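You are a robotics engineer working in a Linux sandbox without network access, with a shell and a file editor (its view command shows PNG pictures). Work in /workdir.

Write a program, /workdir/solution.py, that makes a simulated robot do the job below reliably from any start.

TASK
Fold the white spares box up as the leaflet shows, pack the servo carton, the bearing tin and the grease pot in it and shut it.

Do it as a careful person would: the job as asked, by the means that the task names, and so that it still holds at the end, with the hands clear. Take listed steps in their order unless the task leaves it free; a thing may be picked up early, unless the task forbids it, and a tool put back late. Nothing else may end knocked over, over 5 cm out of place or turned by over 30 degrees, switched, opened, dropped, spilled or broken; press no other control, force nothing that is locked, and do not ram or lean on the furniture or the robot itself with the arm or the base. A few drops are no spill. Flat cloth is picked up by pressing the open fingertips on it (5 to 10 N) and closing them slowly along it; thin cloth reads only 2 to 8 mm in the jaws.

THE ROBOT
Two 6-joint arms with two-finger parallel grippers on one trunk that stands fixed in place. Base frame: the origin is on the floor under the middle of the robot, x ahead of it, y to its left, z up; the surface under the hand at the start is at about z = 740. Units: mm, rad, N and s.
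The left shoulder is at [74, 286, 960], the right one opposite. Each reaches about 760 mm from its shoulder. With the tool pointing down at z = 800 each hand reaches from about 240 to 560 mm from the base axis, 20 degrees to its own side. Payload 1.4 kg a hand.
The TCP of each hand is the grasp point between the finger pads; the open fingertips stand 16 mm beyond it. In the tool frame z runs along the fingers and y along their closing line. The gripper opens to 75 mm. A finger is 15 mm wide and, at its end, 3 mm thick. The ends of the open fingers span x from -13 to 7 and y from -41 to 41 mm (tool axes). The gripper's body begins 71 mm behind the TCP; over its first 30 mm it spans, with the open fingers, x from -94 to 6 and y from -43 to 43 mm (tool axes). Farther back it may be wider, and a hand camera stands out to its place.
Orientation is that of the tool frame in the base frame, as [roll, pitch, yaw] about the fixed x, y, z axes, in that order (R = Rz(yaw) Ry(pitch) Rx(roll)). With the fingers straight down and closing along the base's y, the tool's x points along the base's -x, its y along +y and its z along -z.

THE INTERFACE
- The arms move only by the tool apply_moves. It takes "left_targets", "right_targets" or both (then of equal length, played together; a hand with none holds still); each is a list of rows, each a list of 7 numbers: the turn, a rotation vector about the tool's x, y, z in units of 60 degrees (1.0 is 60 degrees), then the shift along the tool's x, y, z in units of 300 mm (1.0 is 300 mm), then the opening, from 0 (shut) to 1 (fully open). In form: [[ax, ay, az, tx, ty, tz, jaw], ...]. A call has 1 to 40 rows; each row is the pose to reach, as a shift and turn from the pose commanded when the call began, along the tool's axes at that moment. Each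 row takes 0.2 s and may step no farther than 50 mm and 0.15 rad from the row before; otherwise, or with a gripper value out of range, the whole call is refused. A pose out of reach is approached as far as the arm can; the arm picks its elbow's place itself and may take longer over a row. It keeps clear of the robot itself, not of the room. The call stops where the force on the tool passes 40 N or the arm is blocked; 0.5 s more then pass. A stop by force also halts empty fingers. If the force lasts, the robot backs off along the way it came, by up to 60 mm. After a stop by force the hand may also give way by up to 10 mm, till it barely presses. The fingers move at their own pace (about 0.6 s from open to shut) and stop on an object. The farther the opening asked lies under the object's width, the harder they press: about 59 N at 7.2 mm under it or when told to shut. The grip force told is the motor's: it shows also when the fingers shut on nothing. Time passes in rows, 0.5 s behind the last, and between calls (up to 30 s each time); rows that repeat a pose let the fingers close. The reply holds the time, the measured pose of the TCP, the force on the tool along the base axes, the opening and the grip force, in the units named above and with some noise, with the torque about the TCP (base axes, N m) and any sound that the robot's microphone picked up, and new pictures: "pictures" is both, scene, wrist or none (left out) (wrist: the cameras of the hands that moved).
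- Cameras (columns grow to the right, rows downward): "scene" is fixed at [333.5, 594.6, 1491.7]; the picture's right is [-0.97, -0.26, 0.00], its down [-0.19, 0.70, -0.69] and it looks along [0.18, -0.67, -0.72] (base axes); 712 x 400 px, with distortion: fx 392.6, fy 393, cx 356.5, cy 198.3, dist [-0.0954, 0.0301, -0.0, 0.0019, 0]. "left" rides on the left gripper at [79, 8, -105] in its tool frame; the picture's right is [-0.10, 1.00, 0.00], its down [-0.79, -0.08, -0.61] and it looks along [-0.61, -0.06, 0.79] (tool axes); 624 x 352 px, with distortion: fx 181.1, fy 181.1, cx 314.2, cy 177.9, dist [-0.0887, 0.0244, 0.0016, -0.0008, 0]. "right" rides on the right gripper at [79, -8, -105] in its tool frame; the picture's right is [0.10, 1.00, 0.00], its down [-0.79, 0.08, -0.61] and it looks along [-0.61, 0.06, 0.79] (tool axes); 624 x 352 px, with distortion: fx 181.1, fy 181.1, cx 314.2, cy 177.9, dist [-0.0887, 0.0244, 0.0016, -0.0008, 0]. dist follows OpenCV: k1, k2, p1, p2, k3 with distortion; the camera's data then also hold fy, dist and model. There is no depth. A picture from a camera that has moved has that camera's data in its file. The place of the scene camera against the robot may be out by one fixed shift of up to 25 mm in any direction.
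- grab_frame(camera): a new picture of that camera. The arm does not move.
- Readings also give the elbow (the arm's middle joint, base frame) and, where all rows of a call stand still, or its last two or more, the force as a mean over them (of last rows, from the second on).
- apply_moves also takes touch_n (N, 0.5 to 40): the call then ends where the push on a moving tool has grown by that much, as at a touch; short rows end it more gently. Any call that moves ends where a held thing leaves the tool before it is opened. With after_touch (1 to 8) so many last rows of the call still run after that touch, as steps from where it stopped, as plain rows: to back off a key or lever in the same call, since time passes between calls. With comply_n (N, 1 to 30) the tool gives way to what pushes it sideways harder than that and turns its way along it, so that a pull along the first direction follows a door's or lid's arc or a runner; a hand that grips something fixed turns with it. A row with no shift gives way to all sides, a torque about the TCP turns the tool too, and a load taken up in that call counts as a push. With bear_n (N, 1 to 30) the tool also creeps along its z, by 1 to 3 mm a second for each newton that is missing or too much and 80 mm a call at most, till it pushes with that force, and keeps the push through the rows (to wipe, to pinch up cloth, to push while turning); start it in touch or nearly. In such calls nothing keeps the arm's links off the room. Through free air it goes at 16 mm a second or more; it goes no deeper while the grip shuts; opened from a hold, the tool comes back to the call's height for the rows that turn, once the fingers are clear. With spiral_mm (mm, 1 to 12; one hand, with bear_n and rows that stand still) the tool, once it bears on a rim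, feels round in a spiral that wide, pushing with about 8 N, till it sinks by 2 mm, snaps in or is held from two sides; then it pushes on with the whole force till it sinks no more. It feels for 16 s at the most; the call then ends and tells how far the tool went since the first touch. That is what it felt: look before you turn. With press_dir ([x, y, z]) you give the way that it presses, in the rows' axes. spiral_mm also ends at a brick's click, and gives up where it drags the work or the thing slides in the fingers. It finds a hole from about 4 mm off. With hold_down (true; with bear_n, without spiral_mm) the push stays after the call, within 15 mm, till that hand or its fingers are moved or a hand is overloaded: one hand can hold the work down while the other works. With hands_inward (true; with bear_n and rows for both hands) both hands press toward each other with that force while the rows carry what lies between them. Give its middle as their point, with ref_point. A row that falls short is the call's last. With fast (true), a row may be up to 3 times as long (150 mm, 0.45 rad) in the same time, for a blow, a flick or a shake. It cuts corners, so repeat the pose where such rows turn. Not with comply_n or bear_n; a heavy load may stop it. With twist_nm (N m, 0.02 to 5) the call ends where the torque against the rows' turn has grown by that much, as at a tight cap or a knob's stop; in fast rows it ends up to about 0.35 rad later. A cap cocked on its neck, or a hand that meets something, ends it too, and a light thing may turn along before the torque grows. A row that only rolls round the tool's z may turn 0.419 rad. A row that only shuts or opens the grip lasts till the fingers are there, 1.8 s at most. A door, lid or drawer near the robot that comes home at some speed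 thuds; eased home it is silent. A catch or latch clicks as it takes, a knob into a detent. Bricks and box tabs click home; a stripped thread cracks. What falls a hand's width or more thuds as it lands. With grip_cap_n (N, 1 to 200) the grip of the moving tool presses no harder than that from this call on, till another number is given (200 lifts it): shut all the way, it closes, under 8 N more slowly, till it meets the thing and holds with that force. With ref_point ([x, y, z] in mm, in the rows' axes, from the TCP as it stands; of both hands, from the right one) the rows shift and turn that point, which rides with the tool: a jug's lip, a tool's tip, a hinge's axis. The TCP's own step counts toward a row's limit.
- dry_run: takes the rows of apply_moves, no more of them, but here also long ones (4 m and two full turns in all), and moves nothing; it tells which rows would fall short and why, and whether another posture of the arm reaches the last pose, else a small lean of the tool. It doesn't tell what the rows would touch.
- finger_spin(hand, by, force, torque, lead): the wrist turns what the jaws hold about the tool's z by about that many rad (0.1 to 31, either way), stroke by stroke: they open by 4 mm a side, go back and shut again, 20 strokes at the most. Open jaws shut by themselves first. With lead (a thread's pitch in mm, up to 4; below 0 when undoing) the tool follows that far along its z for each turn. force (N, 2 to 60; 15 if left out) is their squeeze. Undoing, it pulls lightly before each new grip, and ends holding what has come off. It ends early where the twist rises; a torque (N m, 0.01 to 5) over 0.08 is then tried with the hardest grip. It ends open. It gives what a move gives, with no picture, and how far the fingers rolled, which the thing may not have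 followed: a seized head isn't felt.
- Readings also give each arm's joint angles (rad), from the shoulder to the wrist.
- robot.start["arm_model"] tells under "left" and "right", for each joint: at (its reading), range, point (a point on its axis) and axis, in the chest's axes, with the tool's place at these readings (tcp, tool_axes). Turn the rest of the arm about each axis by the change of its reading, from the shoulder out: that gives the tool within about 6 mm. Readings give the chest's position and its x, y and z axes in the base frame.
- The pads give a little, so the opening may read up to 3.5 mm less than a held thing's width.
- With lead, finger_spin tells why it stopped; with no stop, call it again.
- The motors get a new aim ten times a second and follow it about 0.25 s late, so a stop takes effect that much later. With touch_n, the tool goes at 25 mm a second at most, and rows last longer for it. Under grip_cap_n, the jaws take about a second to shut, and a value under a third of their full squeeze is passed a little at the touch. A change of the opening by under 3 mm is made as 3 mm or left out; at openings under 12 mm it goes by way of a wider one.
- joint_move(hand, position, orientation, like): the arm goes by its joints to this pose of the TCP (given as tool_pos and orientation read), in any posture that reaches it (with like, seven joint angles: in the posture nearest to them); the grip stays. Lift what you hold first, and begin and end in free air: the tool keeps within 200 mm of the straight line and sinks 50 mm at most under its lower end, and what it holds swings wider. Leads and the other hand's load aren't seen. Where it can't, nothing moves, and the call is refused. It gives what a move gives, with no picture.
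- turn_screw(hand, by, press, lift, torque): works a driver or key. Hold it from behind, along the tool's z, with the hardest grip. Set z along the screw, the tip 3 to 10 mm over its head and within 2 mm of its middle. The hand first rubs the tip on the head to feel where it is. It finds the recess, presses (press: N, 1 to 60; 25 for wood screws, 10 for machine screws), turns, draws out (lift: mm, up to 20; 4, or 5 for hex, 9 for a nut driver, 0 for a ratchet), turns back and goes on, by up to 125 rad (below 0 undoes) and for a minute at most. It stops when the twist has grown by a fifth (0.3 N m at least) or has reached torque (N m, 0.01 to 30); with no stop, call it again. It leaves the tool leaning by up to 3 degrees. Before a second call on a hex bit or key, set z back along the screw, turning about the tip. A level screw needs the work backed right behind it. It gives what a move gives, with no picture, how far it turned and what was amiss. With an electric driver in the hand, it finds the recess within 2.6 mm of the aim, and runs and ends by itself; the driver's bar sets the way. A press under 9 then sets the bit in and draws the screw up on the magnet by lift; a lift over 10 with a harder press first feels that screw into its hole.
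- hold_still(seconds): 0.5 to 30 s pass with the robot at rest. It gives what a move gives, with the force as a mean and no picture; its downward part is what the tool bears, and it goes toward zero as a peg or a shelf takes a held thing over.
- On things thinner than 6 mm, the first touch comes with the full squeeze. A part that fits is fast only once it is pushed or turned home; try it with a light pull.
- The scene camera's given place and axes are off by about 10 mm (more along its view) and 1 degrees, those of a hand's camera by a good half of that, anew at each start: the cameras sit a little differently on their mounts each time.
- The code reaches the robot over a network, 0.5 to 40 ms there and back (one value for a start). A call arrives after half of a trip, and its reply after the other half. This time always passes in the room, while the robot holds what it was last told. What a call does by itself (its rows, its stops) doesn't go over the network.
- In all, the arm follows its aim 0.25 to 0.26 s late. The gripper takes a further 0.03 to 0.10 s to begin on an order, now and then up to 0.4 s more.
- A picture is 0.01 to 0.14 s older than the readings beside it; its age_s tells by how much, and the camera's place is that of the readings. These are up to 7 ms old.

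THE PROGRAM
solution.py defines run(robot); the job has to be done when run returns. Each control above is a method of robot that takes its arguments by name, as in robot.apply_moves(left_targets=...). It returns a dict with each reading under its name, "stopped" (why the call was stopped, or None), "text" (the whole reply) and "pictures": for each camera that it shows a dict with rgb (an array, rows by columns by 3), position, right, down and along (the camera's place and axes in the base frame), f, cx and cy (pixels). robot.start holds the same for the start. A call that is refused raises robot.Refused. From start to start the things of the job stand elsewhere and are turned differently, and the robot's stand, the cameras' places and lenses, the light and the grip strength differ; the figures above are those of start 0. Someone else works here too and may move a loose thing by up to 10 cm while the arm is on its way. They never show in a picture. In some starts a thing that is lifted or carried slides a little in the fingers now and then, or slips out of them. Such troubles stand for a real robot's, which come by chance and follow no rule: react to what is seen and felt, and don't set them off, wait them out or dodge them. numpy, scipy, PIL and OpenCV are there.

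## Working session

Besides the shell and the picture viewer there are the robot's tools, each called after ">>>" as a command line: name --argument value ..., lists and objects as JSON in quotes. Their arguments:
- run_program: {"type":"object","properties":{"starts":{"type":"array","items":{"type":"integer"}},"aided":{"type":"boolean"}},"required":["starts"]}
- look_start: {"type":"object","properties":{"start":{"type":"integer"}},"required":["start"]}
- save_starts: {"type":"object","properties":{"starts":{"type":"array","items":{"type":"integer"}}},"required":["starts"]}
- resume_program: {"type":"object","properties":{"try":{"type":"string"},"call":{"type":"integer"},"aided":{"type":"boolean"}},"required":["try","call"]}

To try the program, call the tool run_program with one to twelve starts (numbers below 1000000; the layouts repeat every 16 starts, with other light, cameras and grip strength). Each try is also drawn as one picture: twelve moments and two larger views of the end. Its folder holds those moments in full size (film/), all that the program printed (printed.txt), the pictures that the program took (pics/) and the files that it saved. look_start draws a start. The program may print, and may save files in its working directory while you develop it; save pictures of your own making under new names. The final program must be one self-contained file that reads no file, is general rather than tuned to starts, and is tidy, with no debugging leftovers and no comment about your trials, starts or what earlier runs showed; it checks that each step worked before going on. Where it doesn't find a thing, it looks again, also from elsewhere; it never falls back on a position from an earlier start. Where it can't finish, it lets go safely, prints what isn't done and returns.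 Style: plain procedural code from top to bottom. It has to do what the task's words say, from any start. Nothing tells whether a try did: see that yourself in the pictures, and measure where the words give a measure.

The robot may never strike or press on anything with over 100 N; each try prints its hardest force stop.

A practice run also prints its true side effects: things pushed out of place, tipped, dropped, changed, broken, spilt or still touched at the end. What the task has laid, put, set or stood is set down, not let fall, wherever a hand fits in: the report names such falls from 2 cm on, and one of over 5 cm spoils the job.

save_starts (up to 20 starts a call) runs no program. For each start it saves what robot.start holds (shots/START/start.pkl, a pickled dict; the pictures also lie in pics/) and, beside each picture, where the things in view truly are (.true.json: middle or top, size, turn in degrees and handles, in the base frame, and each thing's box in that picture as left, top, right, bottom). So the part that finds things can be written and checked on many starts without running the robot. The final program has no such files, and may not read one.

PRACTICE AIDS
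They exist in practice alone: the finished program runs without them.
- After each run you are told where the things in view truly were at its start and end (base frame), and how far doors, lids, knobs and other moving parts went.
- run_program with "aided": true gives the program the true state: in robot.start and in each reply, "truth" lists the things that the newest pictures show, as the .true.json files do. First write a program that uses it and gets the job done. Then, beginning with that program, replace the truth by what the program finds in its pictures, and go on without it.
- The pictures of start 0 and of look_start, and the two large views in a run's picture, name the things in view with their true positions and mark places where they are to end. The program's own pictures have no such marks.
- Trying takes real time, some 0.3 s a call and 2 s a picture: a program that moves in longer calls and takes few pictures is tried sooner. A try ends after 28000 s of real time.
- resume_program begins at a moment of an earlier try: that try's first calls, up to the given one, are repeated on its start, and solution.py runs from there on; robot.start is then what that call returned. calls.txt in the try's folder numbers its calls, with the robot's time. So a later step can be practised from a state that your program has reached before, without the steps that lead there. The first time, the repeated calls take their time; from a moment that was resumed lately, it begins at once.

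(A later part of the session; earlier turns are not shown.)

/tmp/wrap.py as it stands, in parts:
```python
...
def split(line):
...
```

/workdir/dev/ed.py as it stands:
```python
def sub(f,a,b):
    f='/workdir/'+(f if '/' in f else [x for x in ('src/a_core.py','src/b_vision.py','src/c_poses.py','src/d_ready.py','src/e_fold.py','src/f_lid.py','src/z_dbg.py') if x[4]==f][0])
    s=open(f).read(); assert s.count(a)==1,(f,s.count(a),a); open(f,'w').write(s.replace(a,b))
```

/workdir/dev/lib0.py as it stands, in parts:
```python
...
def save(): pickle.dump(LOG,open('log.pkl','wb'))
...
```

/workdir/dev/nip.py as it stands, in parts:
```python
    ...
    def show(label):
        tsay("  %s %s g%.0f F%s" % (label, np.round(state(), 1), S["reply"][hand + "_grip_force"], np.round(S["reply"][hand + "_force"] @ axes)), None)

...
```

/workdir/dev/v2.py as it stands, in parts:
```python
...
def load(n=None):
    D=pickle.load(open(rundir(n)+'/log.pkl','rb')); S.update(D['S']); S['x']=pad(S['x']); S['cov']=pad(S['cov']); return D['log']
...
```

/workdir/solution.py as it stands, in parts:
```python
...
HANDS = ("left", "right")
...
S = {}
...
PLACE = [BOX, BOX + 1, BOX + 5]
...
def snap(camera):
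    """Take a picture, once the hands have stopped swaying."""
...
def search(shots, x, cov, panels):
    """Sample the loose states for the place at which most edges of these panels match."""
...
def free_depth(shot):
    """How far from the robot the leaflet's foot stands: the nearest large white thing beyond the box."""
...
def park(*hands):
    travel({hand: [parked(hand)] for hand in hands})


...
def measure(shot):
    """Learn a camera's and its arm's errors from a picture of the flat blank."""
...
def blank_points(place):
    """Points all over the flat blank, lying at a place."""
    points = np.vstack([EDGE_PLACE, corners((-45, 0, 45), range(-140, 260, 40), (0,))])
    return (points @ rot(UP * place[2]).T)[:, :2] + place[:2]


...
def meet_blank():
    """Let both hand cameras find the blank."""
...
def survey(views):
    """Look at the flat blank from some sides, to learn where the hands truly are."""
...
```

View /workdir/pics/a.png

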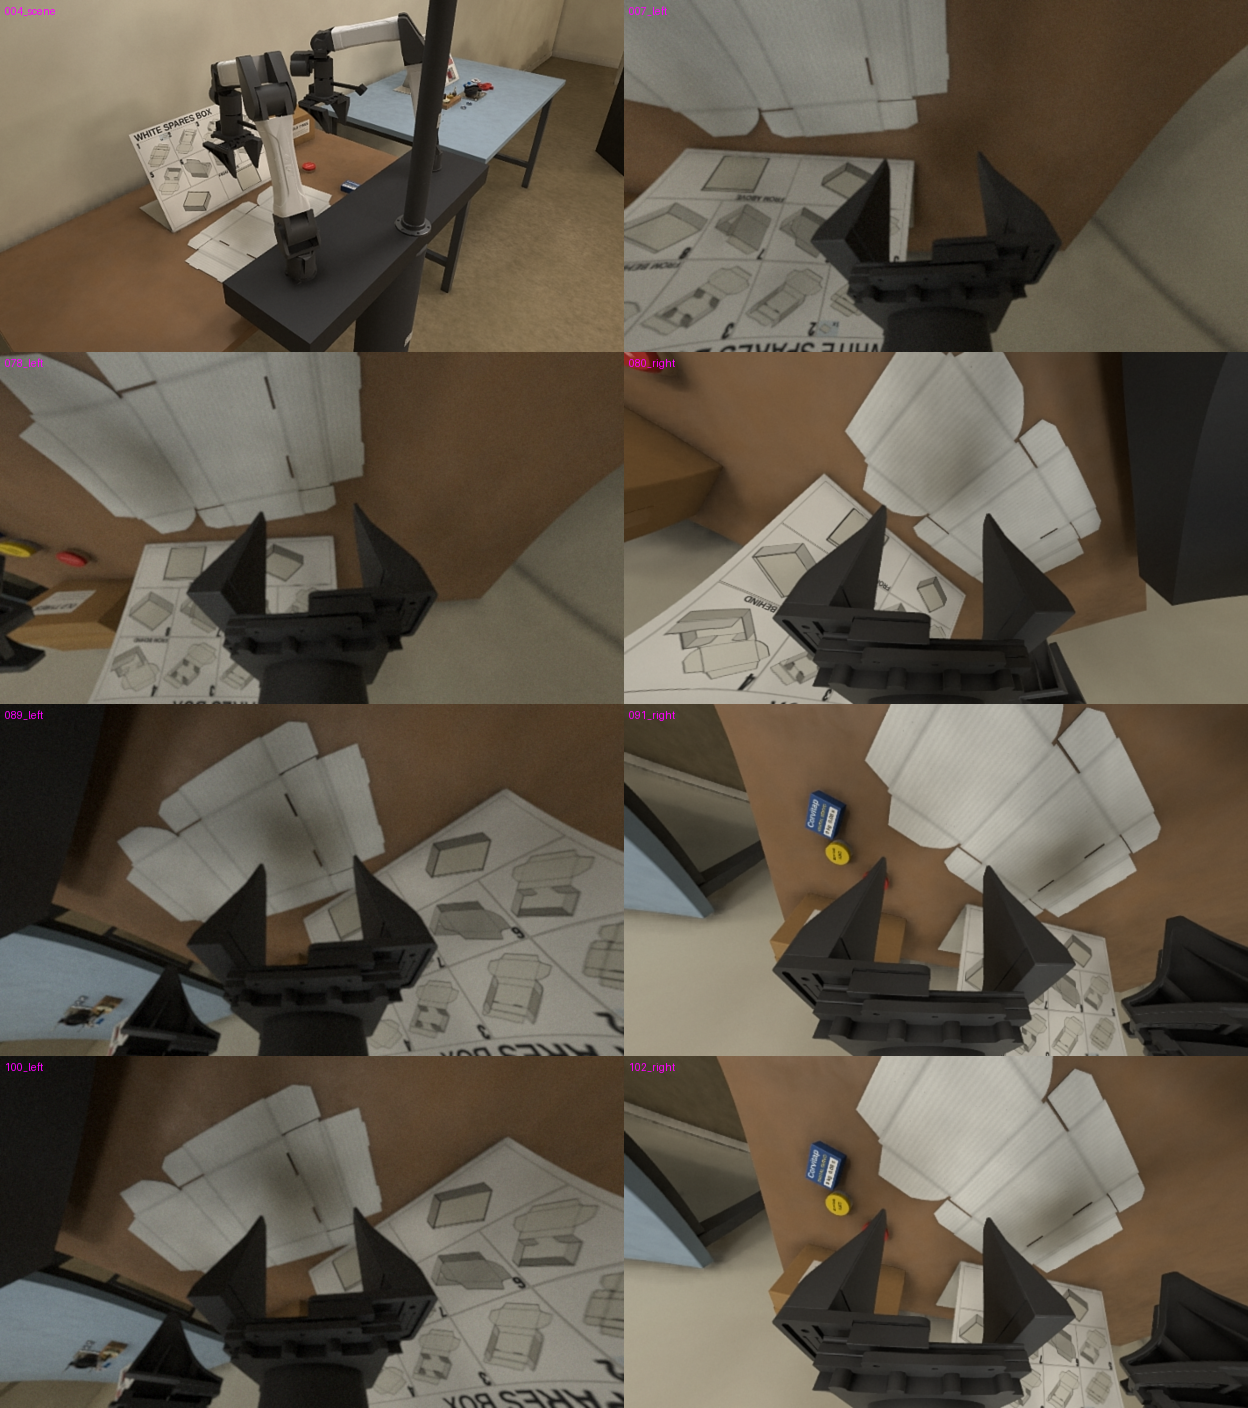

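```bash
cd /workdir && sed -n 1,125p src/b_vision.py; sed -n 340,396p src/b_vision.py; ls shots | tr '\n' ' '
```

```text
# ------------------------------------------------------------------ cameras

def camera_pose(shot, x):
    """Place and axes (columns: right, down, along) of a picture's camera, with its errors applied."""
    camera = shot["camera"]
    if camera == "scene":
        place = shot["position"] + x[SCENE:SCENE + 3]
        axes = rot(x[SCENE + 3:SCENE + 6]) @ np.array([shot["right"], shot["down"], shot["along"]]).T
        return place, axes
    k, j = ARM[camera] + 12, SHAKE[camera]
    tip, tool = forward(camera, true_joints(camera, shot["joints"][camera], x))[:2]
    tip, tool = tip + x[j:j + 3], rot(x[j + 3:j + 6]) @ tool
    place, axes = S["mount"][camera]
    return tip + tool @ (place + x[k:k + 3]), tool @ rot(x[k + 3:k + 6]) @ axes


def project(shot, pose, points):
    local = (points - pose[0]) @ pose[1]
    depth = np.maximum(local[..., 2], 1.0)
    u, v = local[..., 0] / depth, local[..., 1] / depth
    k1, k2, p1, p2, k3 = shot.get("dist", np.zeros(5))
    r = np.minimum(u * u + v * v, 9.0)
    gain = 1 + r * (k1 + r * (k2 + r * k3))
    return np.stack([shot["f"] * (u * gain + 2 * p1 * u * v + p2 * (r + 2 * u * u)) + shot["cx"],
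                     shot.get("fy", shot["f"]) * (v * gain + p1 * (r + 2 * v * v) + 2 * p2 * u * v) + shot["cy"]], -1)


def in_front(pose, points):
    return unit(points - pose[0]) @ pose[1][:, 2] > 0.42


def sample(image, pixels, border=cv2.BORDER_REPLICATE):
    pixels = pixels.astype(np.float32)
    return cv2.remap(image, pixels[..., 0], pixels[..., 1], cv2.INTER_LINEAR, borderMode=border)


def corners(xs, ys, zs):
    return np.array([(x, y, z) for x in xs for y in ys for z in zs], float)


def arm_parts(hand, q, jaw):
    """Convex pieces of an arm, each as its corners."""
    tip, tool, _, joints = forward(hand, true_joints(hand, q))
    parts = [corners((-94, 8), (-52, 52), (-78, -120)), corners((-76, -12), (-32, 32), (-120, -215)),
             corners((-20, 105), (-22, 22), (-125, -165))]
    for side in (-1, 1):
        parts.append(np.vstack([corners((back, 7), side * (jaw / 2 + vec(0, thick)), (-height,))
                                for height, back, thick in ((0, -5, 2), (10, -13, 3), (75, -94, 24), (87, -94, 24))]))
    cube = corners(*[(-42, 42)] * 3)
    links = [np.vstack([joints[i] + cube, joints[i + 1] + cube]) for i in (1, 2, 3)]
    return [tip + part @ tool.T for part in parts] + links


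def robot_mask(shot):
    """Nonzero where a picture shows the arms."""
    mask, pose = np.zeros(shot["rgb"].shape[:2], np.uint8), camera_pose(shot, S["x"])
    for hand in HANDS:
        for part in arm_parts(hand, shot["joints"][hand], shot["jaws"][hand]):
            cloud = np.vstack([(f * part[:, None] + (1 - f) * part).reshape(-1, 3) for f in (0.25, 0.5)])
            cloud = cloud[in_front(pose, cloud) & (np.linalg.norm(cloud - pose[0], axis=1) > 62)]
            if len(cloud) > 2:
                cv2.fillConvexPoly(mask, cv2.convexHull(project(shot, pose, cloud).astype(np.int32)), 1)
    return cv2.dilate(mask, np.ones((7, 7)))


def develop(shot):
    shot["smooth"] = cv2.GaussianBlur(shot["rgb"].astype(np.float32), (0, 0), 0.7)
    shot["level"] = np.log(shot["smooth"] @ vec(0, 0.35, 0.65).astype(np.float32) + 15)
    shot["robot"] = robot_mask(shot)
    return shot


def snap(camera):
    """Take a picture, once the hands have stopped swaying."""
    readings = S["reply"] = S["robot"].hold_still(seconds=0.5)
    reply = S["robot"].grab_frame(camera=camera)
    shot = dict(reply["pictures"][camera], camera=camera, joints={hand: read_joints(hand, readings) for hand in HANDS},
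                jaws={hand: readings[hand + "_opening"] for hand in HANDS})
    if camera != "scene" and camera not in S["mount"]:
        tip, tool = read_pose(camera, readings)
        axes = Rotation.from_matrix(np.array([shot["right"], shot["down"], shot["along"]]).T).as_matrix()
        S["mount"][camera] = (tool.T @ (shot["position"] - tip), tool.T @ axes)
    note("snap", reply, shot)  #D
    return develop(shot)


# ------------------------------------------------- following the card's edges

def edge_points(spacing=5.0):
    """Points along every panel's edges: panel, place, way along the edge, and the crease it lies on (or -1)."""
    found = []
    for index, (name, (parent, _, _, outline)) in enumerate(PANELS.items()):
        joined = {other: other for other in PANELS if PANELS[other][0] == name} | ({parent: name} if parent else {})
        for a, b in zip(outline, np.roll(outline, -1, 0)):
            length = np.linalg.norm(b - a)
            count = int((length - 4) / spacing)
            for i in range(count):
                place = a + (b - a) * (2 + (i + 0.5) / count * (length - 4)) / length
                on = [crease for other, crease in joined.items()
                      if cv2.pointPolygonTest(PANELS[other][3].astype(np.float32), tuple(place), True) > -0.5]
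                if not on or on[0] in CREASES:
                    found.append((index, vec(*place, 0), vec(*(b - a) / length, 0), CREASES.index(on[0]) if on else -1))
    return [np.array(column) for column in zip(*found)]


def panel_borders():
    """Per panel, lines (a, b, c) with a x + b y + c > 0 inside it."""
    borders = np.tile(vec(0, 0, 1), (len(PANELS), 6, 1))
    for lines, (_, _, _, outline) in zip(borders, PANELS.values()):
        inward = unit(np.roll(outline, -1, 0) - outline)[:, ::-1] * vec(-1, 1)
        lines[:len(outline)] = np.c_[inward, -(inward * outline).sum(1)]
    return borders


def lineage(name):
    """The creases that carry a panel."""
    return [] if name == "floor" else [name] * (name in CREASES) + lineage(PANELS[name][0])


EDGE_PANEL, EDGE_PLACE, EDGE_WAY, EDGE_CREASE = edge_points()
BORDERS = panel_borders()
CHAINS = {"front": "inner", "back": "lid"}
SWINGS = {"front": (0, 1.65), "back": (0, 1.6), "inner": (-0.7, 2.3), "lid": (0, 1.7)}
def top_view(shot, xs, ys):
    """The picture as seen from above, black where the arms hide the table; rows run along x, columns along y."""
    grid = np.stack([*np.meshgrid(xs, ys, indexing="ij"), np.full((len(xs), len(ys)), TABLE + CARD)], -1)
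    pose = camera_pose(shot, S["x"])
    pixels = np.where(in_front(pose, grid)[..., None], project(shot, pose, grid), -9)
    return sample(shot["smooth"] * (shot["robot"] == 0)[..., None], pixels, cv2.BORDER_CONSTANT)


def whiteness(shot):
    """Per cell of the table: 1 for white card, -1 for the brown top, 0 for what is dark or hidden."""
    view = top_view(shot, TABLE_XS, TABLE_YS)
    warm, bright = (view[..., 0] - view[..., 2]) / (view[..., 0] + view[..., 2] + 1), view[..., 0] > 55
    middle = bright & (np.abs(TABLE_XS - 450) < 200)[:, None] & (np.abs(TABLE_YS - 50) < 400)
    if middle.sum() < 500:
        raise Trouble("the table is not in view")
    split = np.percentile(warm[middle], (4, 85)).mean()
    return (np.clip((split - warm) / 0.05, -1, 1) * bright).astype(np.float32)


def footprint(place, eye=None):
    """The cells round the box's middle that it covers, seen from above or from an eye."""
    x, shape = S["x"].copy(), np.zeros((181, 181), np.uint8)
    x[PLACE] = place
    for name, (origin, axes) in panel_frames(x).items():
        points = origin + PANELS[name][3] @ axes[:, :2].T
        if eye is not None:
            points = eye + (points - eye) * (eye[2] - TABLE - CARD) / np.maximum(eye[2] - points[:, 2:], 40)
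        cells = (points[:, :2] - place[:2])[:, ::-1] / CELL + 90
        cv2.fillPoly(shape, [np.round(cells * 16).astype(np.int32)], 1, shift=4)
    return cv2.morphologyEx(shape, cv2.MORPH_CLOSE, np.ones((3, 3)))


def find_box(shot, turns):
    """Search the whole table for the box, turned by one of these angles (degrees): its likeliest place."""
    card, eye, best = whiteness(shot), camera_pose(shot, S["x"])[0], (-1.0, None)
    for turn in turns:
        place = S["x"][PLACE] + vec(0, 0, np.radians(turn))
        shape = footprint(place, eye)
        rim = shape - cv2.erode(shape, np.ones((11, 11)))
        ring = cv2.dilate(shape, np.ones((11, 11))) - shape
        pattern = (0.3 * shape / shape.sum() + 0.25 * rim / rim.sum() - 0.45 * ring / ring.sum()).astype(np.float32)
        _, score, _, (j, i) = cv2.minMaxLoc(cv2.matchTemplate(card, pattern, cv2.TM_CCORR))
        if score > best[0]:
            best = (score, vec(TABLE_XS[i + 90], TABLE_YS[j + 90], place[2]))
    return best[1]


def free_depth(shot):
    """How far from the robot the leaflet's foot stands: the nearest large white thing beyond the box."""
    card = (whiteness(shot) > 0.3).astype(np.uint8)
    i, j = np.searchsorted(TABLE_XS, S["x"][BOX]), np.searchsorted(TABLE_YS, S["x"][BOX + 1])
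    card[i - 90:i + 91, j - 90:j + 91] &= 1 - cv2.dilate(footprint(S["x"][PLACE]), np.ones((7, 7)))
    card[(TABLE_XS < S["x"][BOX] + 100)[:, None] | (np.abs(TABLE_YS - 100) > 250)] = 0
    stats = cv2.connectedComponentsWithStats(card)[2][1:]
    return TABLE_XS[stats[stats[:, cv2.CC_STAT_AREA] > 400, cv2.CC_STAT_TOP].min(initial=len(TABLE_XS) - 1)]


0 1 10 11 12 13 14 15 2 3 4 5 6 7 8 9 
```

>>> save_starts --starts '[227,243,259,3,19,35,51,67,83,99,115,131,147,163,179,203,211,215,223,231]'

```text
shots/227: start.pkl, pics/000_scene.true.json, pics/000_right.true.json, pics/000_left.true.json
shots/243: start.pkl, pics/000_scene.true.json, pics/000_right.true.json, pics/000_left.true.json
shots/259: start.pkl, pics/000_scene.true.json, pics/000_right.true.json, pics/000_left.true.json
shots/3: start.pkl, pics/000_scene.true.json, pics/000_right.true.json, pics/000_left.true.json
shots/19: start.pkl, pics/000_scene.true.json, pics/000_right.true.json, pics/000_left.true.json
shots/35: start.pkl, pics/000_scene.true.json, pics/000_right.true.json, pics/000_left.true.json
shots/51: start.pkl, pics/000_scene.true.json, pics/000_right.true.json, pics/000_left.true.json
shots/67: start.pkl, pics/000_scene.true.json, pics/000_right.true.json, pics/000_left.true.json
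shots/83: start.pkl, pics/000_scene.true.json, pics/000_right.true.json, pics/000_left.true.json
shots/99: start.pkl, pics/000_scene.true.json, pics/000_right.true.json, pics/000_left.true.json
shots/115: start.pkl, pics/000_scene.true.json, pics/000_right.true.json, pics/000_left.true.json
shots/131: start.pkl, pics/000_scene.true.json, pics/000_right.true.json, pics/000_left.true.json
shots/147: start.pkl, pics/000_scene.true.json, pics/000_right.true.json, pics/000_left.true.json
shots/163: start.pkl, pics/000_scene.true.json, pics/000_right.true.json, pics/000_left.true.json
shots/179: start.pkl, pics/000_scene.true.json, pics/000_right.true.json, pics/000_left.true.json
shots/203: start.pkl, pics/000_scene.true.json, pics/000_right.true.json, pics/000_left.true.json
shots/211: start.pkl, pics/000_scene.true.json, pics/000_right.true.json, pics/000_left.true.json
shots/215: start.pkl, pics/000_scene.true.json, pics/000_right.true.json, pics/000_left.true.json
shots/223: start.pkl, pics/000_scene.true.json, pics/000_right.true.json, pics/000_left.true.json
shots/231: start.pkl, pics/000_scene.true.json, pics/000_right.true.json, pics/000_left.true.json
```

```bash
cd /workdir && cat > dev/fd.py <<'E'
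import sys,pickle,glob,numpy as np,cv2
from PIL import Image
G={}; exec(open('/workdir/solution.py').read(),G); S=G['S']
class R:
    class Refused(Exception): pass
    def __init__(s,st): s.start=st
    def hold_still(s,**k): return s.start
    def grab_frame(s,**k): return s.start
    def joint_move(s,**k): return s.start
tiles=[]
for n in map(int,sys.argv[1:]):
    st=pickle.load(open('/workdir/shots/%d/start.pkl'%n,'rb')); S.clear(); G['begin'](R(st))
    shot=G['snap']('scene'); ok=G['measure'](shot)
    print(n,n%16,ok,np.round(S['x'][G['PLACE']]*(1,1,57.3)),'far',G['free_depth'](shot),'scene',np.round(S['x'][36:39]))
    xs,ys=np.arange(250,750,2.),np.arange(-200,420,2.)
    tiles.append(G['top_view'](shot,xs,ys)[::-1,::-1].clip(0,255).astype(np.uint8))
while len(tiles)%5: tiles.append(tiles[0]*0)
Image.fromarray(np.vstack([np.hstack(tiles[i:i+5]) for i in range(0,len(tiles),5)])).save('/workdir/pics/a.png')
E
python3 dev/fd.py 227 243 259 3 19 35 51 67 83 99 115 131 147 163 179 211 203 215 223 231; grep -n "def belief" -A 22 src/b_vision.py; grep -n "def loosen_box" -A 10 src/b_vision.py
```

```text
227 3 True [ 429.  206. -177.] far 604.0 scene [-9.  0. 25.]
243 3 True [ 330.  183. -173.] far 516.0 scene [-1. -1. 11.]
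259 3 True [ 326.  196. -173.] far 512.0 scene [-0.  2. 11.]
3 3 True [ 342.  183. -174.] far 524.0 scene [-1.  2. 23.]
19 3 True [ 338.  179. -174.] far 520.0 scene [-2.  1. 26.]
35 3 True [ 326.  200. -174.] far 504.0 scene [-0.  2. 11.]
51 3 True [ 337.  195. -173.] far 520.0 scene [-1.  3. 18.]
67 3 True [ 314.  207. -174.] far 496.0 scene [-1.  0. 17.]
83 3 True [ 333.  184. -173.] far 516.0 scene [ 1.  0. 19.]
99 3 True [ 313.  199. -171.] far 496.0 scene [  1.   1. -16.]
115 3 True [ 343.  189. -174.] far 528.0 scene [-1. -1.  1.]
131 3 True [ 334.  185. -173.] far 516.0 scene [-1.  2. 13.]
147 3 True [ 334.  184. -174.] far 516.0 scene [ 0.  1. 24.]
288:def belief():
289-    """The filter's estimate, with new errors for the next pictures."""
290-    x, cov, first = S["x"].copy(), S["cov"].copy(), SHAKE["left"]
291-    x[first:], cov[first:], cov[:, first:] = 0, 0, 0
292-    cov[first:, first:] = np.diag(np.square([0.8, 0.8, 0.8, 0.004, 0.004, 0.004] * 2))
293-    return x, cov
294-
295-
296-def fit(shots, place=None):
297-    """Find the box and its loose folds in pictures: (state, covariance, matched points, points)."""
298-    prior, cov = belief()
299-    x, spreads = prior.copy(), np.sqrt(np.diag(cov))[FOLD:FOLD + len(CREASES)]
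300-    if place is not None:
301-        x[PLACE] = place
302-    loose = np.flatnonzero(spreads > np.radians(9))
303-    x = search(shots, x, cov, ~CARRIES[loose].any(0))
304-    left = list(loose)
305-    while left:
306-        chain = np.array(left[:1] + [i for i in left if CREASES[i] == CHAINS.get(CREASES[left[0]])])
307-        left = [i for i in left if i not in chain]
308-        x = scan(shots, x, chain, spreads[chain], CARRIES[chain[0]])
309-        if len(chain) > 1 or (CARRIES[chain[0]] & CARRIES[left].any(0)).any():
310-            x = search(shots, x, cov, CARRIES[chain[0]] | ~CARRIES[left].any(0))
322:def loosen_box(shift, degrees):
323-    for index, spread in zip(PLACE, (shift, shift, np.radians(degrees))):
324-        loosen(index, spread)
325-
326-
327-def expect(name, degrees, spread):
328-    loosen(FOLD + CREASES.index(name), np.radians(spread), np.radians(degrees))
329-
330-
331-def know(name, degrees, spread=2):
332-    """Tell the filter a fold that other panels hold in place."""Traceback (most recent call last):
  File "/workdir/dev/fd.py", line 14, in <module>
    print(n,n%16,ok,np.round(S['x'][G['PLACE']]*(1,1,57.3)),'far',G['free_depth'](shot),'scene',np.round(S['x'][36:39]))
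                                                                  ~~~~~~~~~~~~~~~^^^^^^
  File "<string>", line 789, in free_depth
ValueError: operands could not be broadcast together with shapes (0,181) (181,181) (0,181) 
```

View /workdir/pics/a.png

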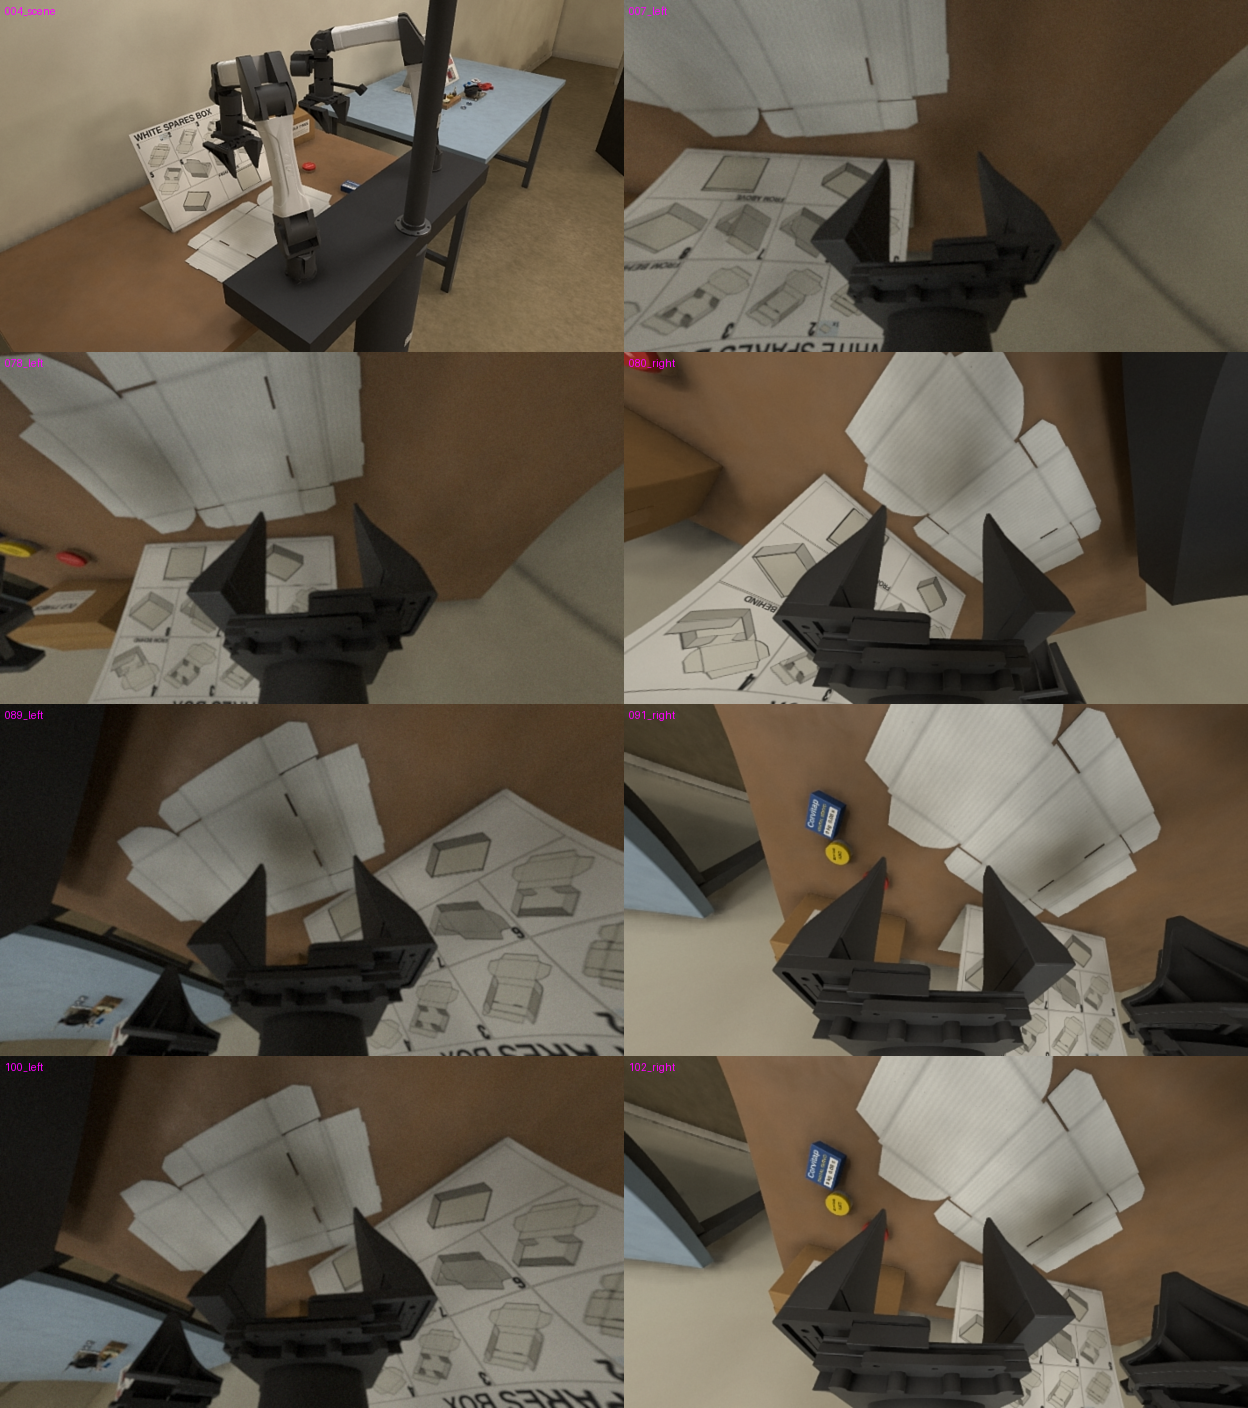

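```bash
cd /workdir && cat > dev/fd2.py <<'E'
import sys,pickle,glob,numpy as np,cv2,re
from PIL import Image
G={}; exec(open('/workdir/solution.py').read(),G); S=G['S']
tiles=[]
for d in sorted(sum([glob.glob('/workdir/runs/%s'%a) for a in sys.argv[1:]],[]),key=lambda d:int(d.split('start')[1])%16):
    try: P=pickle.load(open(d+'/log.pkl','rb'))
    except Exception as e: continue
    L=[e for e in P['log']]; S.clear(); S.update(P['S'])
    k=next(i for i,e in enumerate(L) if e['tag']=='clear'); L=L[:k]
    S['x']=L[-1]['x'].copy(); S['x'][G['SHAKE']['left']:]=0
    sn=[e for e in L if e['kind']=='snap' and e['shot']['camera']!='scene']
    vals=[]
    for e in sn[-4:]:
        shot=G['develop'](dict(e['shot']))
        try: vals.append(int(G['free_depth'](shot)))
        except Exception as t: vals.append(str(t)[:10])
    plan=re.search(r'plan (\S+)',open(d+'/out.txt').read())
    n=int(d.split('start')[1])
    print(d.split('/')[-1],n%16,'old',plan and plan[1],'new',vals,'box',np.round(S['x'][G['PLACE']]*(1,1,57.3)))
E
python3 dev/fd2.py '07[3-7]_*' '071_*' '070_*' | cut -c1-110
```

```text
073_start64 0 old 186,632 new [644, 648, 648, 688] box [426. -20.  31.]
077_start144 0 old 200,648 new [644, 648, 644, 996] box [424. -21.  30.]
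071_start48 0 old 208,660 new [644, 644, 644, 688] box [424. -21.  30.]
077_start161 1 old 280,720 new [724, 724, 996, 724] box [426. 122.   1.]
077_start145 1 old 284,724 new [732, 736, 996, 728] box [429. 122.   1.]
073_start65 1 old 291,732 new [728, 728, 996, 728] box [427. 121.   1.]
071_start49 1 old 296,736 new [728, 724, 996, 724] box [426. 121.   0.]
070_start33 1 old 283,724 new [728, 724, 996, 724] box [426. 120.   0.]
076_start82 2 old 298,724 new [716, 720, 720, 724] box [461.  16. -20.]
073_start66 2 old 312,748 new [716, 724, 720, 724] box [461.  15. -20.]
071_start50 2 old 276,708 new [996, 716, 996, 720] box [460.  14. -20.]
070_start34 2 old 292,716 new [712, 712, 996, 720] box [460.  17. -20.]
074_start67 3 old 164,496 new [504, 504, 504, 504] box [ 323.  190. -174.]
076_start67 3 old 164,496 new [504, 504, 508, 504] box [ 323.  190. -174.]
076_start147 3 old 183,516 new [504, 504, 508, 504] box [ 323.  194. -173.]
075_start99 3 old 159,496 new [504, 508, 508, 508] box [ 322.  193. -173.]
077_start163 3 old 186,504 new [508, 508, 512, 508] box [ 326.  195. -173.]
075_start115 3 old 193,528 new [504, 504, 504, 504] box [ 323.  191. -174.]
073_start67 3 old 164,496 new [504, 504, 504, 504] box [ 322.  190. -174.]
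077_start131 3 old 183,516 new [504, 508, 508, 504] box [ 324.  193. -173.]
075_start67 3 old 164,496 new [504, 504, 504, 504] box [ 322.  191. -174.]
074_start115 3 old 193,528 new [504, 504, 504, 504] box [ 323.  190. -174.]
075_start83 3 old 182,516 new [508, 508, 508, 508] box [ 324.  191. -173.]
077_start179 3 old 175,504 new [504, 508, 508, 504] box [ 323.  195. -173.]
074_start99 3 old 159,496 new [504, 508, 508, 508] box [ 323.  193. -173.]
076_start131 3 old 183,516 new [504, 508, 508, 504] box [ 323.  193. -173.]
076_start99 3 old 159,496 new [504, 508, 508, 508] box [ 322.  193. -173.]
074_start83 3 old 182,516 new [504, 508, 508, 504] box [ 323.  191. -173.]
071_start51 3 old 186,520 new [504, 508, 508, 508] box [ 325.  192. -173.]
070_start35 3 old 176,504 new [508, 508, 508, 504] box [ 326.  191. -174.]
073_start68 4 old 253,688 new [680, 676, 996, 996] box [417.  -2. -23.]
071_start52 4 old 233,668 new [680, 680, 680, 996] box [418.  -0. -23.]
070_start36 4 old 232,664 new [680, 680, 996, 996] box [418.   0. -23.]
073_start69 5 old 276,696 new [720, 720, 724, 720] box [479. -30.  14.]
071_start53 5 old 278,708 new [720, 720, 720, 724] box [479. -29.  15.]
070_start37 5 old 253,684 new [720, 720, 720, 720] box [479. -31.  14.]
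077_start134 6 old 242,604 new [656, 620, 620, 620] box [479. 221.  27.]
074_start70 6 old 236,596 new [624, 620, 616, 620] box [480. 226.  27.]
071_start54 6 old 231,592 new [668, 620, 620, 620] box [481. 223.  27.]
070_start38 6 old 239,600 new [656, 620, 620, 620] box [481. 222.  27.]
074_start71 7 old 131,604 new [612, 600, 620, 600] box [284. 183. -12.]
071_start55 7 old 133,608 new [616, 596, 624, 600] box [283. 184. -12.]
070_start39 7 old 136,608 new [620, 616, 624, 600] box [284. 182. -12.]
076_start72 8 old 151,628 new [996, 904, 996, 996] box [385. 100.  35.]
077_start136 8 old 164,636 new [996, 632, 996, 620] box [385. 101.  35.]
071_start56 8 old 143,620 new [616, 904, 620, 624] box [385. 100.  35.]
073_start73 9 old 257,588 new [616, 616, 620, 616] box [443. 179. -11.]
071_start57 9 old 287,580 new [616, 616, 616, 616] box [443. 178. -11.]
070_start41 9 old 283,616 new [616, 616, 616, 612] box [443. 176. -11.]
077_start138 10 old 78,560 new [572, 576, 996, 584] box [323. 140.  32.]
076_start74 10 old 94,580 new [588, 580, 996, 580] box [322. 139.  32.]
071_start58 10 old 87,568 new [572, 576, 996, 580] box [323. 140.  32.]
076_start91 11 old 203,512 new [540, 540, 552, 560] box [402. 248. 165.]
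073_start59 11 old 238,564 new [540, 540, 556, 564] box [402. 249. 165.]
077_start139 11 old 229,556 new [540, 540, 552, 560] box [401. 247. 165.]
074_start75 11 old 215,540 new [540, 540, 552, 560] box [405. 247. 165.]
077_start155 11 old 234,560 new [540, 540, 552, 560] box [401. 247. 165.]
070_start43 11 old 229,576 new [540, 540, 548, 564] box [402. 247. 165.]
076_start76 12 old 282,584 new [596, 596, 596, 596] box [441. 120.  -4.]
073_start60 12 old 305,608 new [596, 596, 596, 596] box [441. 120.  -4.]
070_start44 12 old 280,580 new [596, 596, 600, 596] box [442. 120.  -4.]
076_start77 13 old 215,640 new [648, 644, 648, 644] box [458. 146.  33.]
073_start61 13 old 218,644 new [644, 644, 648, 644] box [458. 144.  33.]
077_start141 13 old 216,644 new [648, 648, 648, 648] box [459. 144.  33.]
070_start45 13 old 236,660 new [688, 648, 648, 644] box [458. 145.  33.]
073_start78 14 old 266,668 new [996, 664, 996, 668] box [427.  72.  10.]
071_start62 14 old 272,668 new [668, 668, 996, 668] box [428.  75.  10.]
076_start111 15 old 120,560 new [552, 552, 552, 548] box [312. 185.  19.]
073_start63 15 old 117,548 new [552, 552, 552, 552] box [311. 185.  18.]
074_start79 15 old 102,536 new [552, 548, 552, 548] box [310. 186.  19.]
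076_start95 15 old 114,552 new [552, 552, 552, 552] box [311. 186.  19.]
070_start47 15 old 111,548 new [552, 552, 552, 548] box [312. 185.  18.]
```

```bash
cd /workdir/dev && PYTHONPATH=. python3 - <<'E'
from ed import sub
sub('d', '''    """Find the flat blank, if need be with the hands aside or by their cameras, and plan where to work on it."""
''', '''    """Find the flat blank, if need be with the hands aside or by their cameras."""
''')
sub('d', '''        shot = snap(camera)
        if measure(shot):
            break
        park(*HANDS)
''', '''        if measure(snap(camera)):
            break
        park(*HANDS)
''')
sub('d', '''    nearest, farthest = blank_points(S["x"][PLACE])[:, 0].min(), free_depth(shot)
''', '''

def plan_places(shots):
    """Choose where to work on the box: within reach, and short of the leaflet that these pictures show."""
    nearest, farthest = blank_points(S["x"][PLACE])[:, 0].min(), min(map(free_depth, shots))
''')
sub('d', '''    """Let both hand cameras find the blank."""
''', '''    """Let both hand cameras find the blank; gives their pictures."""
''')
sub('d', '''        if all([measure(shot) for shot in [snap(hand) for hand in HANDS]]):
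            return
''', '''        shots = [snap(hand) for hand in HANDS]
        if all([measure(shot) for shot in shots]):
            return shots
''')
sub('f', '''    meet_blank()
    survey([(30, 20, 80, 40, 0)])
''', '''    shots = meet_blank()
    survey([(30, 20, 80, 40, 0)])
    plan_places(shots)
''')
E
cd /workdir && ./final.py && cp solution.py final_v3.py && diff final_v2.py final_v3.py
```

```text
undefined set()
unused ['run'] twice set()
once []
2144 lines, longest 120 over120 0
1154c1154
<     """Find the flat blank, if need be with the hands aside or by their cameras, and plan where to work on it."""
---
>     """Find the flat blank, if need be with the hands aside or by their cameras."""
1158,1159c1158
<         shot = snap(camera)
<         if measure(shot):
---
>         if measure(snap(camera)):
1166c1165,1169
<     nearest, farthest = blank_points(S["x"][PLACE])[:, 0].min(), free_depth(shot)
---
> 
> 
> def plan_places(shots):
>     """Choose where to work on the box: within reach, and short of the leaflet that these pictures show."""
>     nearest, farthest = blank_points(S["x"][PLACE])[:, 0].min(), min(map(free_depth, shots))
1207c1210
<     """Let both hand cameras find the blank."""
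---
>     """Let both hand cameras find the blank; gives their pictures."""
1210,1211c1213,1215
<         if all([measure(shot) for shot in [snap(hand) for hand in HANDS]]):
<             return
---
>         shots = [snap(hand) for hand in HANDS]
>         if all([measure(shot) for shot in shots]):
>             return shots
2064c2068
<     meet_blank()
---
>     shots = meet_blank()
2065a2070
>     plan_places(shots)
```

>>> run_program --starts '[227,275,291,307,323,251,267,239,234,232,236,247]' --aided false

```text
start 227: the program ran to its end; ended at 1000 s after 612 calls; force stops 0; side effects: none; picture: runs/083_start227/film.png
truly, at the start (base frame, mm): white spares box middle [337.0, 188.0, 741.0], turned -174.0 degrees; servo carton middle [273.0, -190.0, 750.0], turned -175.0 degrees; white spares box inside top [337.0, 186.0, 743.0], turned -174.0 degrees; bearing tin middle [467.0, -204.0, 749.0], turned 70.0 degrees; grease pot middle [190.0, -85.0, 750.0], turned 11.0 degrees; white spares box back wall middle [348.0, 89.0, 741.0], turned to -0.0 degrees (shut 90.0, open 0.0); white spares box left side middle [453.0, 201.0, 741.0], turned to 0.0 degrees (shut 90.0, open 0.0); white spares box front wall middle [325.0, 287.0, 741.0], turned to -0.0 degrees (shut 90.0, open 0.0); white spares box left back ear middle [464.0, 103.0, 741.0], turned to 0.0 degrees (shut 90.0, open 0.0); white spares box right side middle [220.0, 175.0, 741.0], turned to 0.0 degrees (shut 90.0, open 0.0); white spares box lid flap middle [369.0, -94.0, 741.0], turned to 0.0 degrees (shut 90.0, open 0.0); white spares box wall top middle [322.0, 316.0, 741.0], turned to -0.0 degrees (shut 90.0, open 0.0); white spares box left front ear middle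 [442.0, 301.0, 741.0], turned to -0.0 degrees (shut 90.0, open 0.0); white spares box right back ear middle [231.0, 76.0, 741.0], turned to 0.0 degrees (shut 90.0, open 0.0); white spares box inner wall middle [319.0, 344.0, 741.0], turned to -0.0 degrees (shut 90.0, open 0.0); white spares box right lid wing middle [253.0, -20.0, 741.0], turned to 0.0 degrees (shut 90.0, open 0.0)
truly, at the end (base frame, mm): white spares box left side middle [427.0, 97.0, 767.0], turned to 89.6 degrees (shut 90.0, open 0.0); white spares box left lid wing middle [429.0, 93.0, 769.0], turned to 87.9 degrees (shut 90.0, open 0.0); white spares box right side middle [425.0, -86.0, 767.0], turned to 89.6 degrees (shut 90.0, open 0.0); white spares box wall top middle [355.0, 6.0, 793.0], turned to 82.8 degrees (shut 90.0, open 0.0); leaflet middle [623.0, 115.0, 873.0], turned -91.0 degrees; white spares box inner wall middle [359.0, 6.0, 768.0], turned to 96.4 degrees (shut 90.0, open 0.0); white spares box front wall middle [351.0, 6.0, 767.0], turned to 89.5 degrees (shut 90.0, open 0.0); white spares box lid middle [430.0, 5.0, 789.0], turned to 92.4 degrees (shut 90.0, open 0.0); taped cardboard box middle [711.0, -321.0, 800.0], turned -94.0 degrees; white spares box back wall middle [500.0, 5.0, 767.0], turned to 90.5 degrees (shut 90.0, open 0.0)
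truly, parts that move: white spares box back wall turns from 90 (shut) to 0 (open) degrees: -0 at the start, -0.1 to 90.5 on the way, 90.5 at the end; white spares box left side turns from 90 (shut) to 0 (open) degrees: 0 at the start, 0 to 138.1 on the way, 89.6 at the end; white spares box front wall turns from 90 (shut) to 0 (open) degrees: -0 at the start, -0.3 to 90.5 on the way, 89.5 at the end; white spares box left back ear turns from 90 (shut) to 0 (open) degrees: 0 at the start, -7.2 to 172 on the way, 91.7 at the end; white spares box right side turns from 90 (shut) to 0 (open) degrees: 0 at the start, 0 to 140.1 on the way, 89.6 at the end; white spares box lid flap turns from 90 (shut) to 0 (open) degrees: 0 at the start, 0 to 165.9 on the way, 97.4 at the end; white spares box wall top turns from 90 (shut) to 0 (open) degrees: -0 at the start, -0.1 to 97.2 on the way, 82.8 at the end; white spares box left front ear turns from 90 (shut) to 0 (open) degrees: -0 at the start, -7.2 to 151.1 on the way, 89.6 at the end
While trying to move the bearing tin aside: the fingers did not get the bearing tin
The box is folded, packed and shut.

start 275: the program ran to its end; ended at 1140 s after 709 calls; force stops 1, the hardest at 40 N; side effects: none; picture: runs/083_start275/film.png
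truly, at the start (base frame, mm): white spares box middle [336.0, 188.0, 741.0], turned -173.0 degrees; servo carton middle [274.0, -190.0, 750.0], turned -175.0 degrees; white spares box inside top [337.0, 186.0, 743.0], turned -173.0 degrees; bearing tin middle [467.0, -204.0, 749.0], turned 70.0 degrees; grease pot middle [190.0, -85.0, 750.0], turned 11.0 degrees; white spares box lid flap middle [369.0, -94.0, 741.0], turned to 0.0 degrees (shut 90.0, open 0.0); white spares box back wall middle [348.0, 89.0, 741.0], turned to -0.0 degrees (shut 90.0, open 0.0); white spares box lid middle [358.0, -5.0, 741.0], turned to 0.0 degrees (shut 90.0, open 0.0); white spares box left side middle [453.0, 201.0, 741.0], turned to 0.0 degrees (shut 90.0, open 0.0); white spares box right lid wing middle [253.0, -20.0, 741.0], turned to 0.0 degrees (shut 90.0, open 0.0); white spares box front wall middle [325.0, 287.0, 741.0], turned to -0.0 degrees (shut 90.0, open 0.0); white spares box left back ear middle [464.0, 103.0, 741.0], turned to 0.0 degrees (shut 90.0, open 0.0); white spares box right side middle [220.0, 175.0, 741.0], turned to 0.0 degrees (shut 90.0, open 0.0); white spares box wall top middle [322.0, 316.0, 741.0], turned to -0.0 degrees (shut 90.0, open 0.0); white spares box left front ear middle [441.0, 301.0, 741.0], turned to -0.0 degrees (shut 90.0, open 0.0); white spares box right back ear middle [231.0, 76.0, 741.0], turned to 0.0 degrees (shut 90.0, open 0.0)
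truly, at the end (base frame, mm): white spares box left side middle [434.0, 105.0, 767.0], turned to 90.0 degrees (shut 90.0, open 0.0); white spares box right side middle [433.0, -78.0, 767.0], turned to 90.0 degrees (shut 90.0, open 0.0); white spares box wall top middle [363.0, 14.0, 793.0], turned to 82.1 degrees (shut 90.0, open 0.0); white spares box inner wall middle [366.0, 14.0, 768.0], turned to 97.0 degrees (shut 90.0, open 0.0); white spares box front wall middle [359.0, 14.0, 767.0], turned to 89.5 degrees (shut 90.0, open 0.0); leaflet middle [619.0, 115.0, 873.0], turned -91.0 degrees; white spares box lid middle [438.0, 14.0, 789.0], turned to 92.4 degrees (shut 90.0, open 0.0); taped cardboard box middle [710.0, -320.0, 800.0], turned -94.0 degrees; white spares box back wall middle [507.0, 13.0, 767.0], turned to 90.7 degrees (shut 90.0, open 0.0)
truly, parts that move: white spares box lid flap turns from 90 (shut) to 0 (open) degrees: 0 at the start, 0 to 169.1 on the way, 99.8 at the end; white spares box back wall turns from 90 (shut) to 0 (open) degrees: -0 at the start, -0.1 to 90.7 on the way, 90.7 at the end; white spares box lid turns from 90 (shut) to 0 (open) degrees: 0 at the start, -0.4 to 92.4 on the way, 92.4 at the end; white spares box left side turns from 90 (shut) to 0 (open) degrees: 0 at the start, 0 to 139.6 on the way, 90 at the end; white spares box right lid wing turns from 90 (shut) to 0 (open) degrees: 0 at the start, -0.1 to 91.3 on the way, 88 at the end; white spares box front wall turns from 90 (shut) to 0 (open) degrees: -0 at the start, -0.7 to 91 on the way, 89.5 at the end; white spares box left back ear turns from 90 (shut) to 0 (open) degrees: 0 at the start, -10.3 to 172 on the way, 97.6 at the end; white spares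 box right side turns from 90 (shut) to 0 (open) degrees: 0 at the start, 0 to 140.7 on the way, 90 at the end
While trying to fold up side wall -1: a move ended early: stopped in row 9 (left hand): the force on the tool passed its limit at 40 N (the readings are from after the stop); the commanded pose is now the measured one
While trying to pack the parts: a move ended early: stopped in row 6 (right hand): the held thing left the tool; the commanded pose is now the measured one
The box is folded, packed and shut.

start 291: the program ran to its end; ended at 1177 s after 722 calls; force stops 0; side effects: none; picture: runs/083_start291/film.png
truly, at the start (base frame, mm): white spares box middle [337.0, 188.0, 741.0], turned -174.0 degrees; servo carton middle [273.0, -190.0, 750.0], turned -175.0 degrees; white spares box inside top [337.0, 186.0, 743.0], turned -174.0 degrees; bearing tin middle [467.0, -204.0, 749.0], turned 70.0 degrees; grease pot middle [190.0, -85.0, 750.0], turned 11.0 degrees; white spares box lid flap middle [369.0, -94.0, 741.0], turned to 0.0 degrees (shut 90.0, open 0.0); white spares box back wall middle [348.0, 89.0, 741.0], turned to -0.0 degrees (shut 90.0, open 0.0); white spares box right side middle [220.0, 175.0, 741.0], turned to 0.0 degrees (shut 90.0, open 0.0); white spares box right back ear middle [231.0, 76.0, 741.0], turned to 0.0 degrees (shut 90.0, open 0.0); white spares box right lid wing middle [253.0, -20.0, 741.0], turned to 0.0 degrees (shut 90.0, open 0.0); white spares box lid middle [358.0, -5.0, 741.0], turned to 0.0 degrees (shut 90.0, open 0.0); white spares box front wall middle [325.0, 287.0, 741.0], turned to -0.0 degrees (shut 90.0, open 0.0); white spares box left side middle [453.0, 201.0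, 741.0], turned to 0.0 degrees (shut 90.0, open 0.0); white spares box left back ear middle [464.0, 103.0, 741.0], turned to 0.0 degrees (shut 90.0, open 0.0); white spares box right front ear middle [209.0, 274.0, 741.0], turned to -0.0 degrees (shut 90.0, open 0.0); white spares box wall top middle [322.0, 316.0, 741.0], turned to -0.0 degrees (shut 90.0, open 0.0)
truly, at the end (base frame, mm): white spares box left side middle [433.0, 102.0, 767.0], turned to 90.0 degrees (shut 90.0, open 0.0); white spares box right side middle [432.0, -81.0, 767.0], turned to 90.0 degrees (shut 90.0, open 0.0); white spares box right front ear middle [361.0, -52.0, 767.0], turned to 89.6 degrees (shut 90.0, open 0.0); white spares box wall top middle [362.0, 11.0, 793.0], turned to 81.2 degrees (shut 90.0, open 0.0); white spares box inner wall middle [366.0, 11.0, 768.0], turned to 97.9 degrees (shut 90.0, open 0.0); white spares box front wall middle [358.0, 11.0, 767.0], turned to 89.5 degrees (shut 90.0, open 0.0); white spares box lid middle [437.0, 10.0, 789.0], turned to 92.4 degrees (shut 90.0, open 0.0); leaflet middle [628.0, 113.0, 873.0], turned -90.0 degrees; taped cardboard box middle [711.0, -320.0, 800.0], turned -94.0 degrees; white spares box back wall middle [507.0, 9.0, 767.0], turned to 90.7 degrees (shut 90.0, open 0.0)
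truly, parts that move: white spares box lid flap turns from 90 (shut) to 0 (open) degrees: 0 at the start, 0 to 170.2 on the way, 100.1 at the end; white spares box back wall turns from 90 (shut) to 0 (open) degrees: -0 at the start, -0.1 to 90.7 on the way, 90.7 at the end; white spares box right side turns from 90 (shut) to 0 (open) degrees: 0 at the start, 0 to 138.2 on the way, 90 at the end; white spares box right back ear turns from 90 (shut) to 0 (open) degrees: 0 at the start, -7.5 to 172 on the way, 97.6 at the end; white spares box right lid wing turns from 90 (shut) to 0 (open) degrees: 0 at the start, -0.2 to 92.8 on the way, 88 at the end; white spares box lid turns from 90 (shut) to 0 (open) degrees: 0 at the start, -0.2 to 92.4 on the way, 92.4 at the end; white spares box front wall turns from 90 (shut) to 0 (open) degrees: -0 at the start, -0.3 to 91.3 on the way, 89.5 at the end; white spares box left side turns from 90 (shut) to 0 (open) degrees: 0 at the start, 0 to 139.1 on the way, 90 at the end
While trying to pack the parts: a move ended early: stopped in row 12 (right hand): the held thing left the tool; the commanded pose is now the measured one
The box is folded, packed and shut.

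start 307: the program ran to its end; ended at 1116 s after 690 calls; force stops 0; side effects: none; picture: runs/083_start307/film.png
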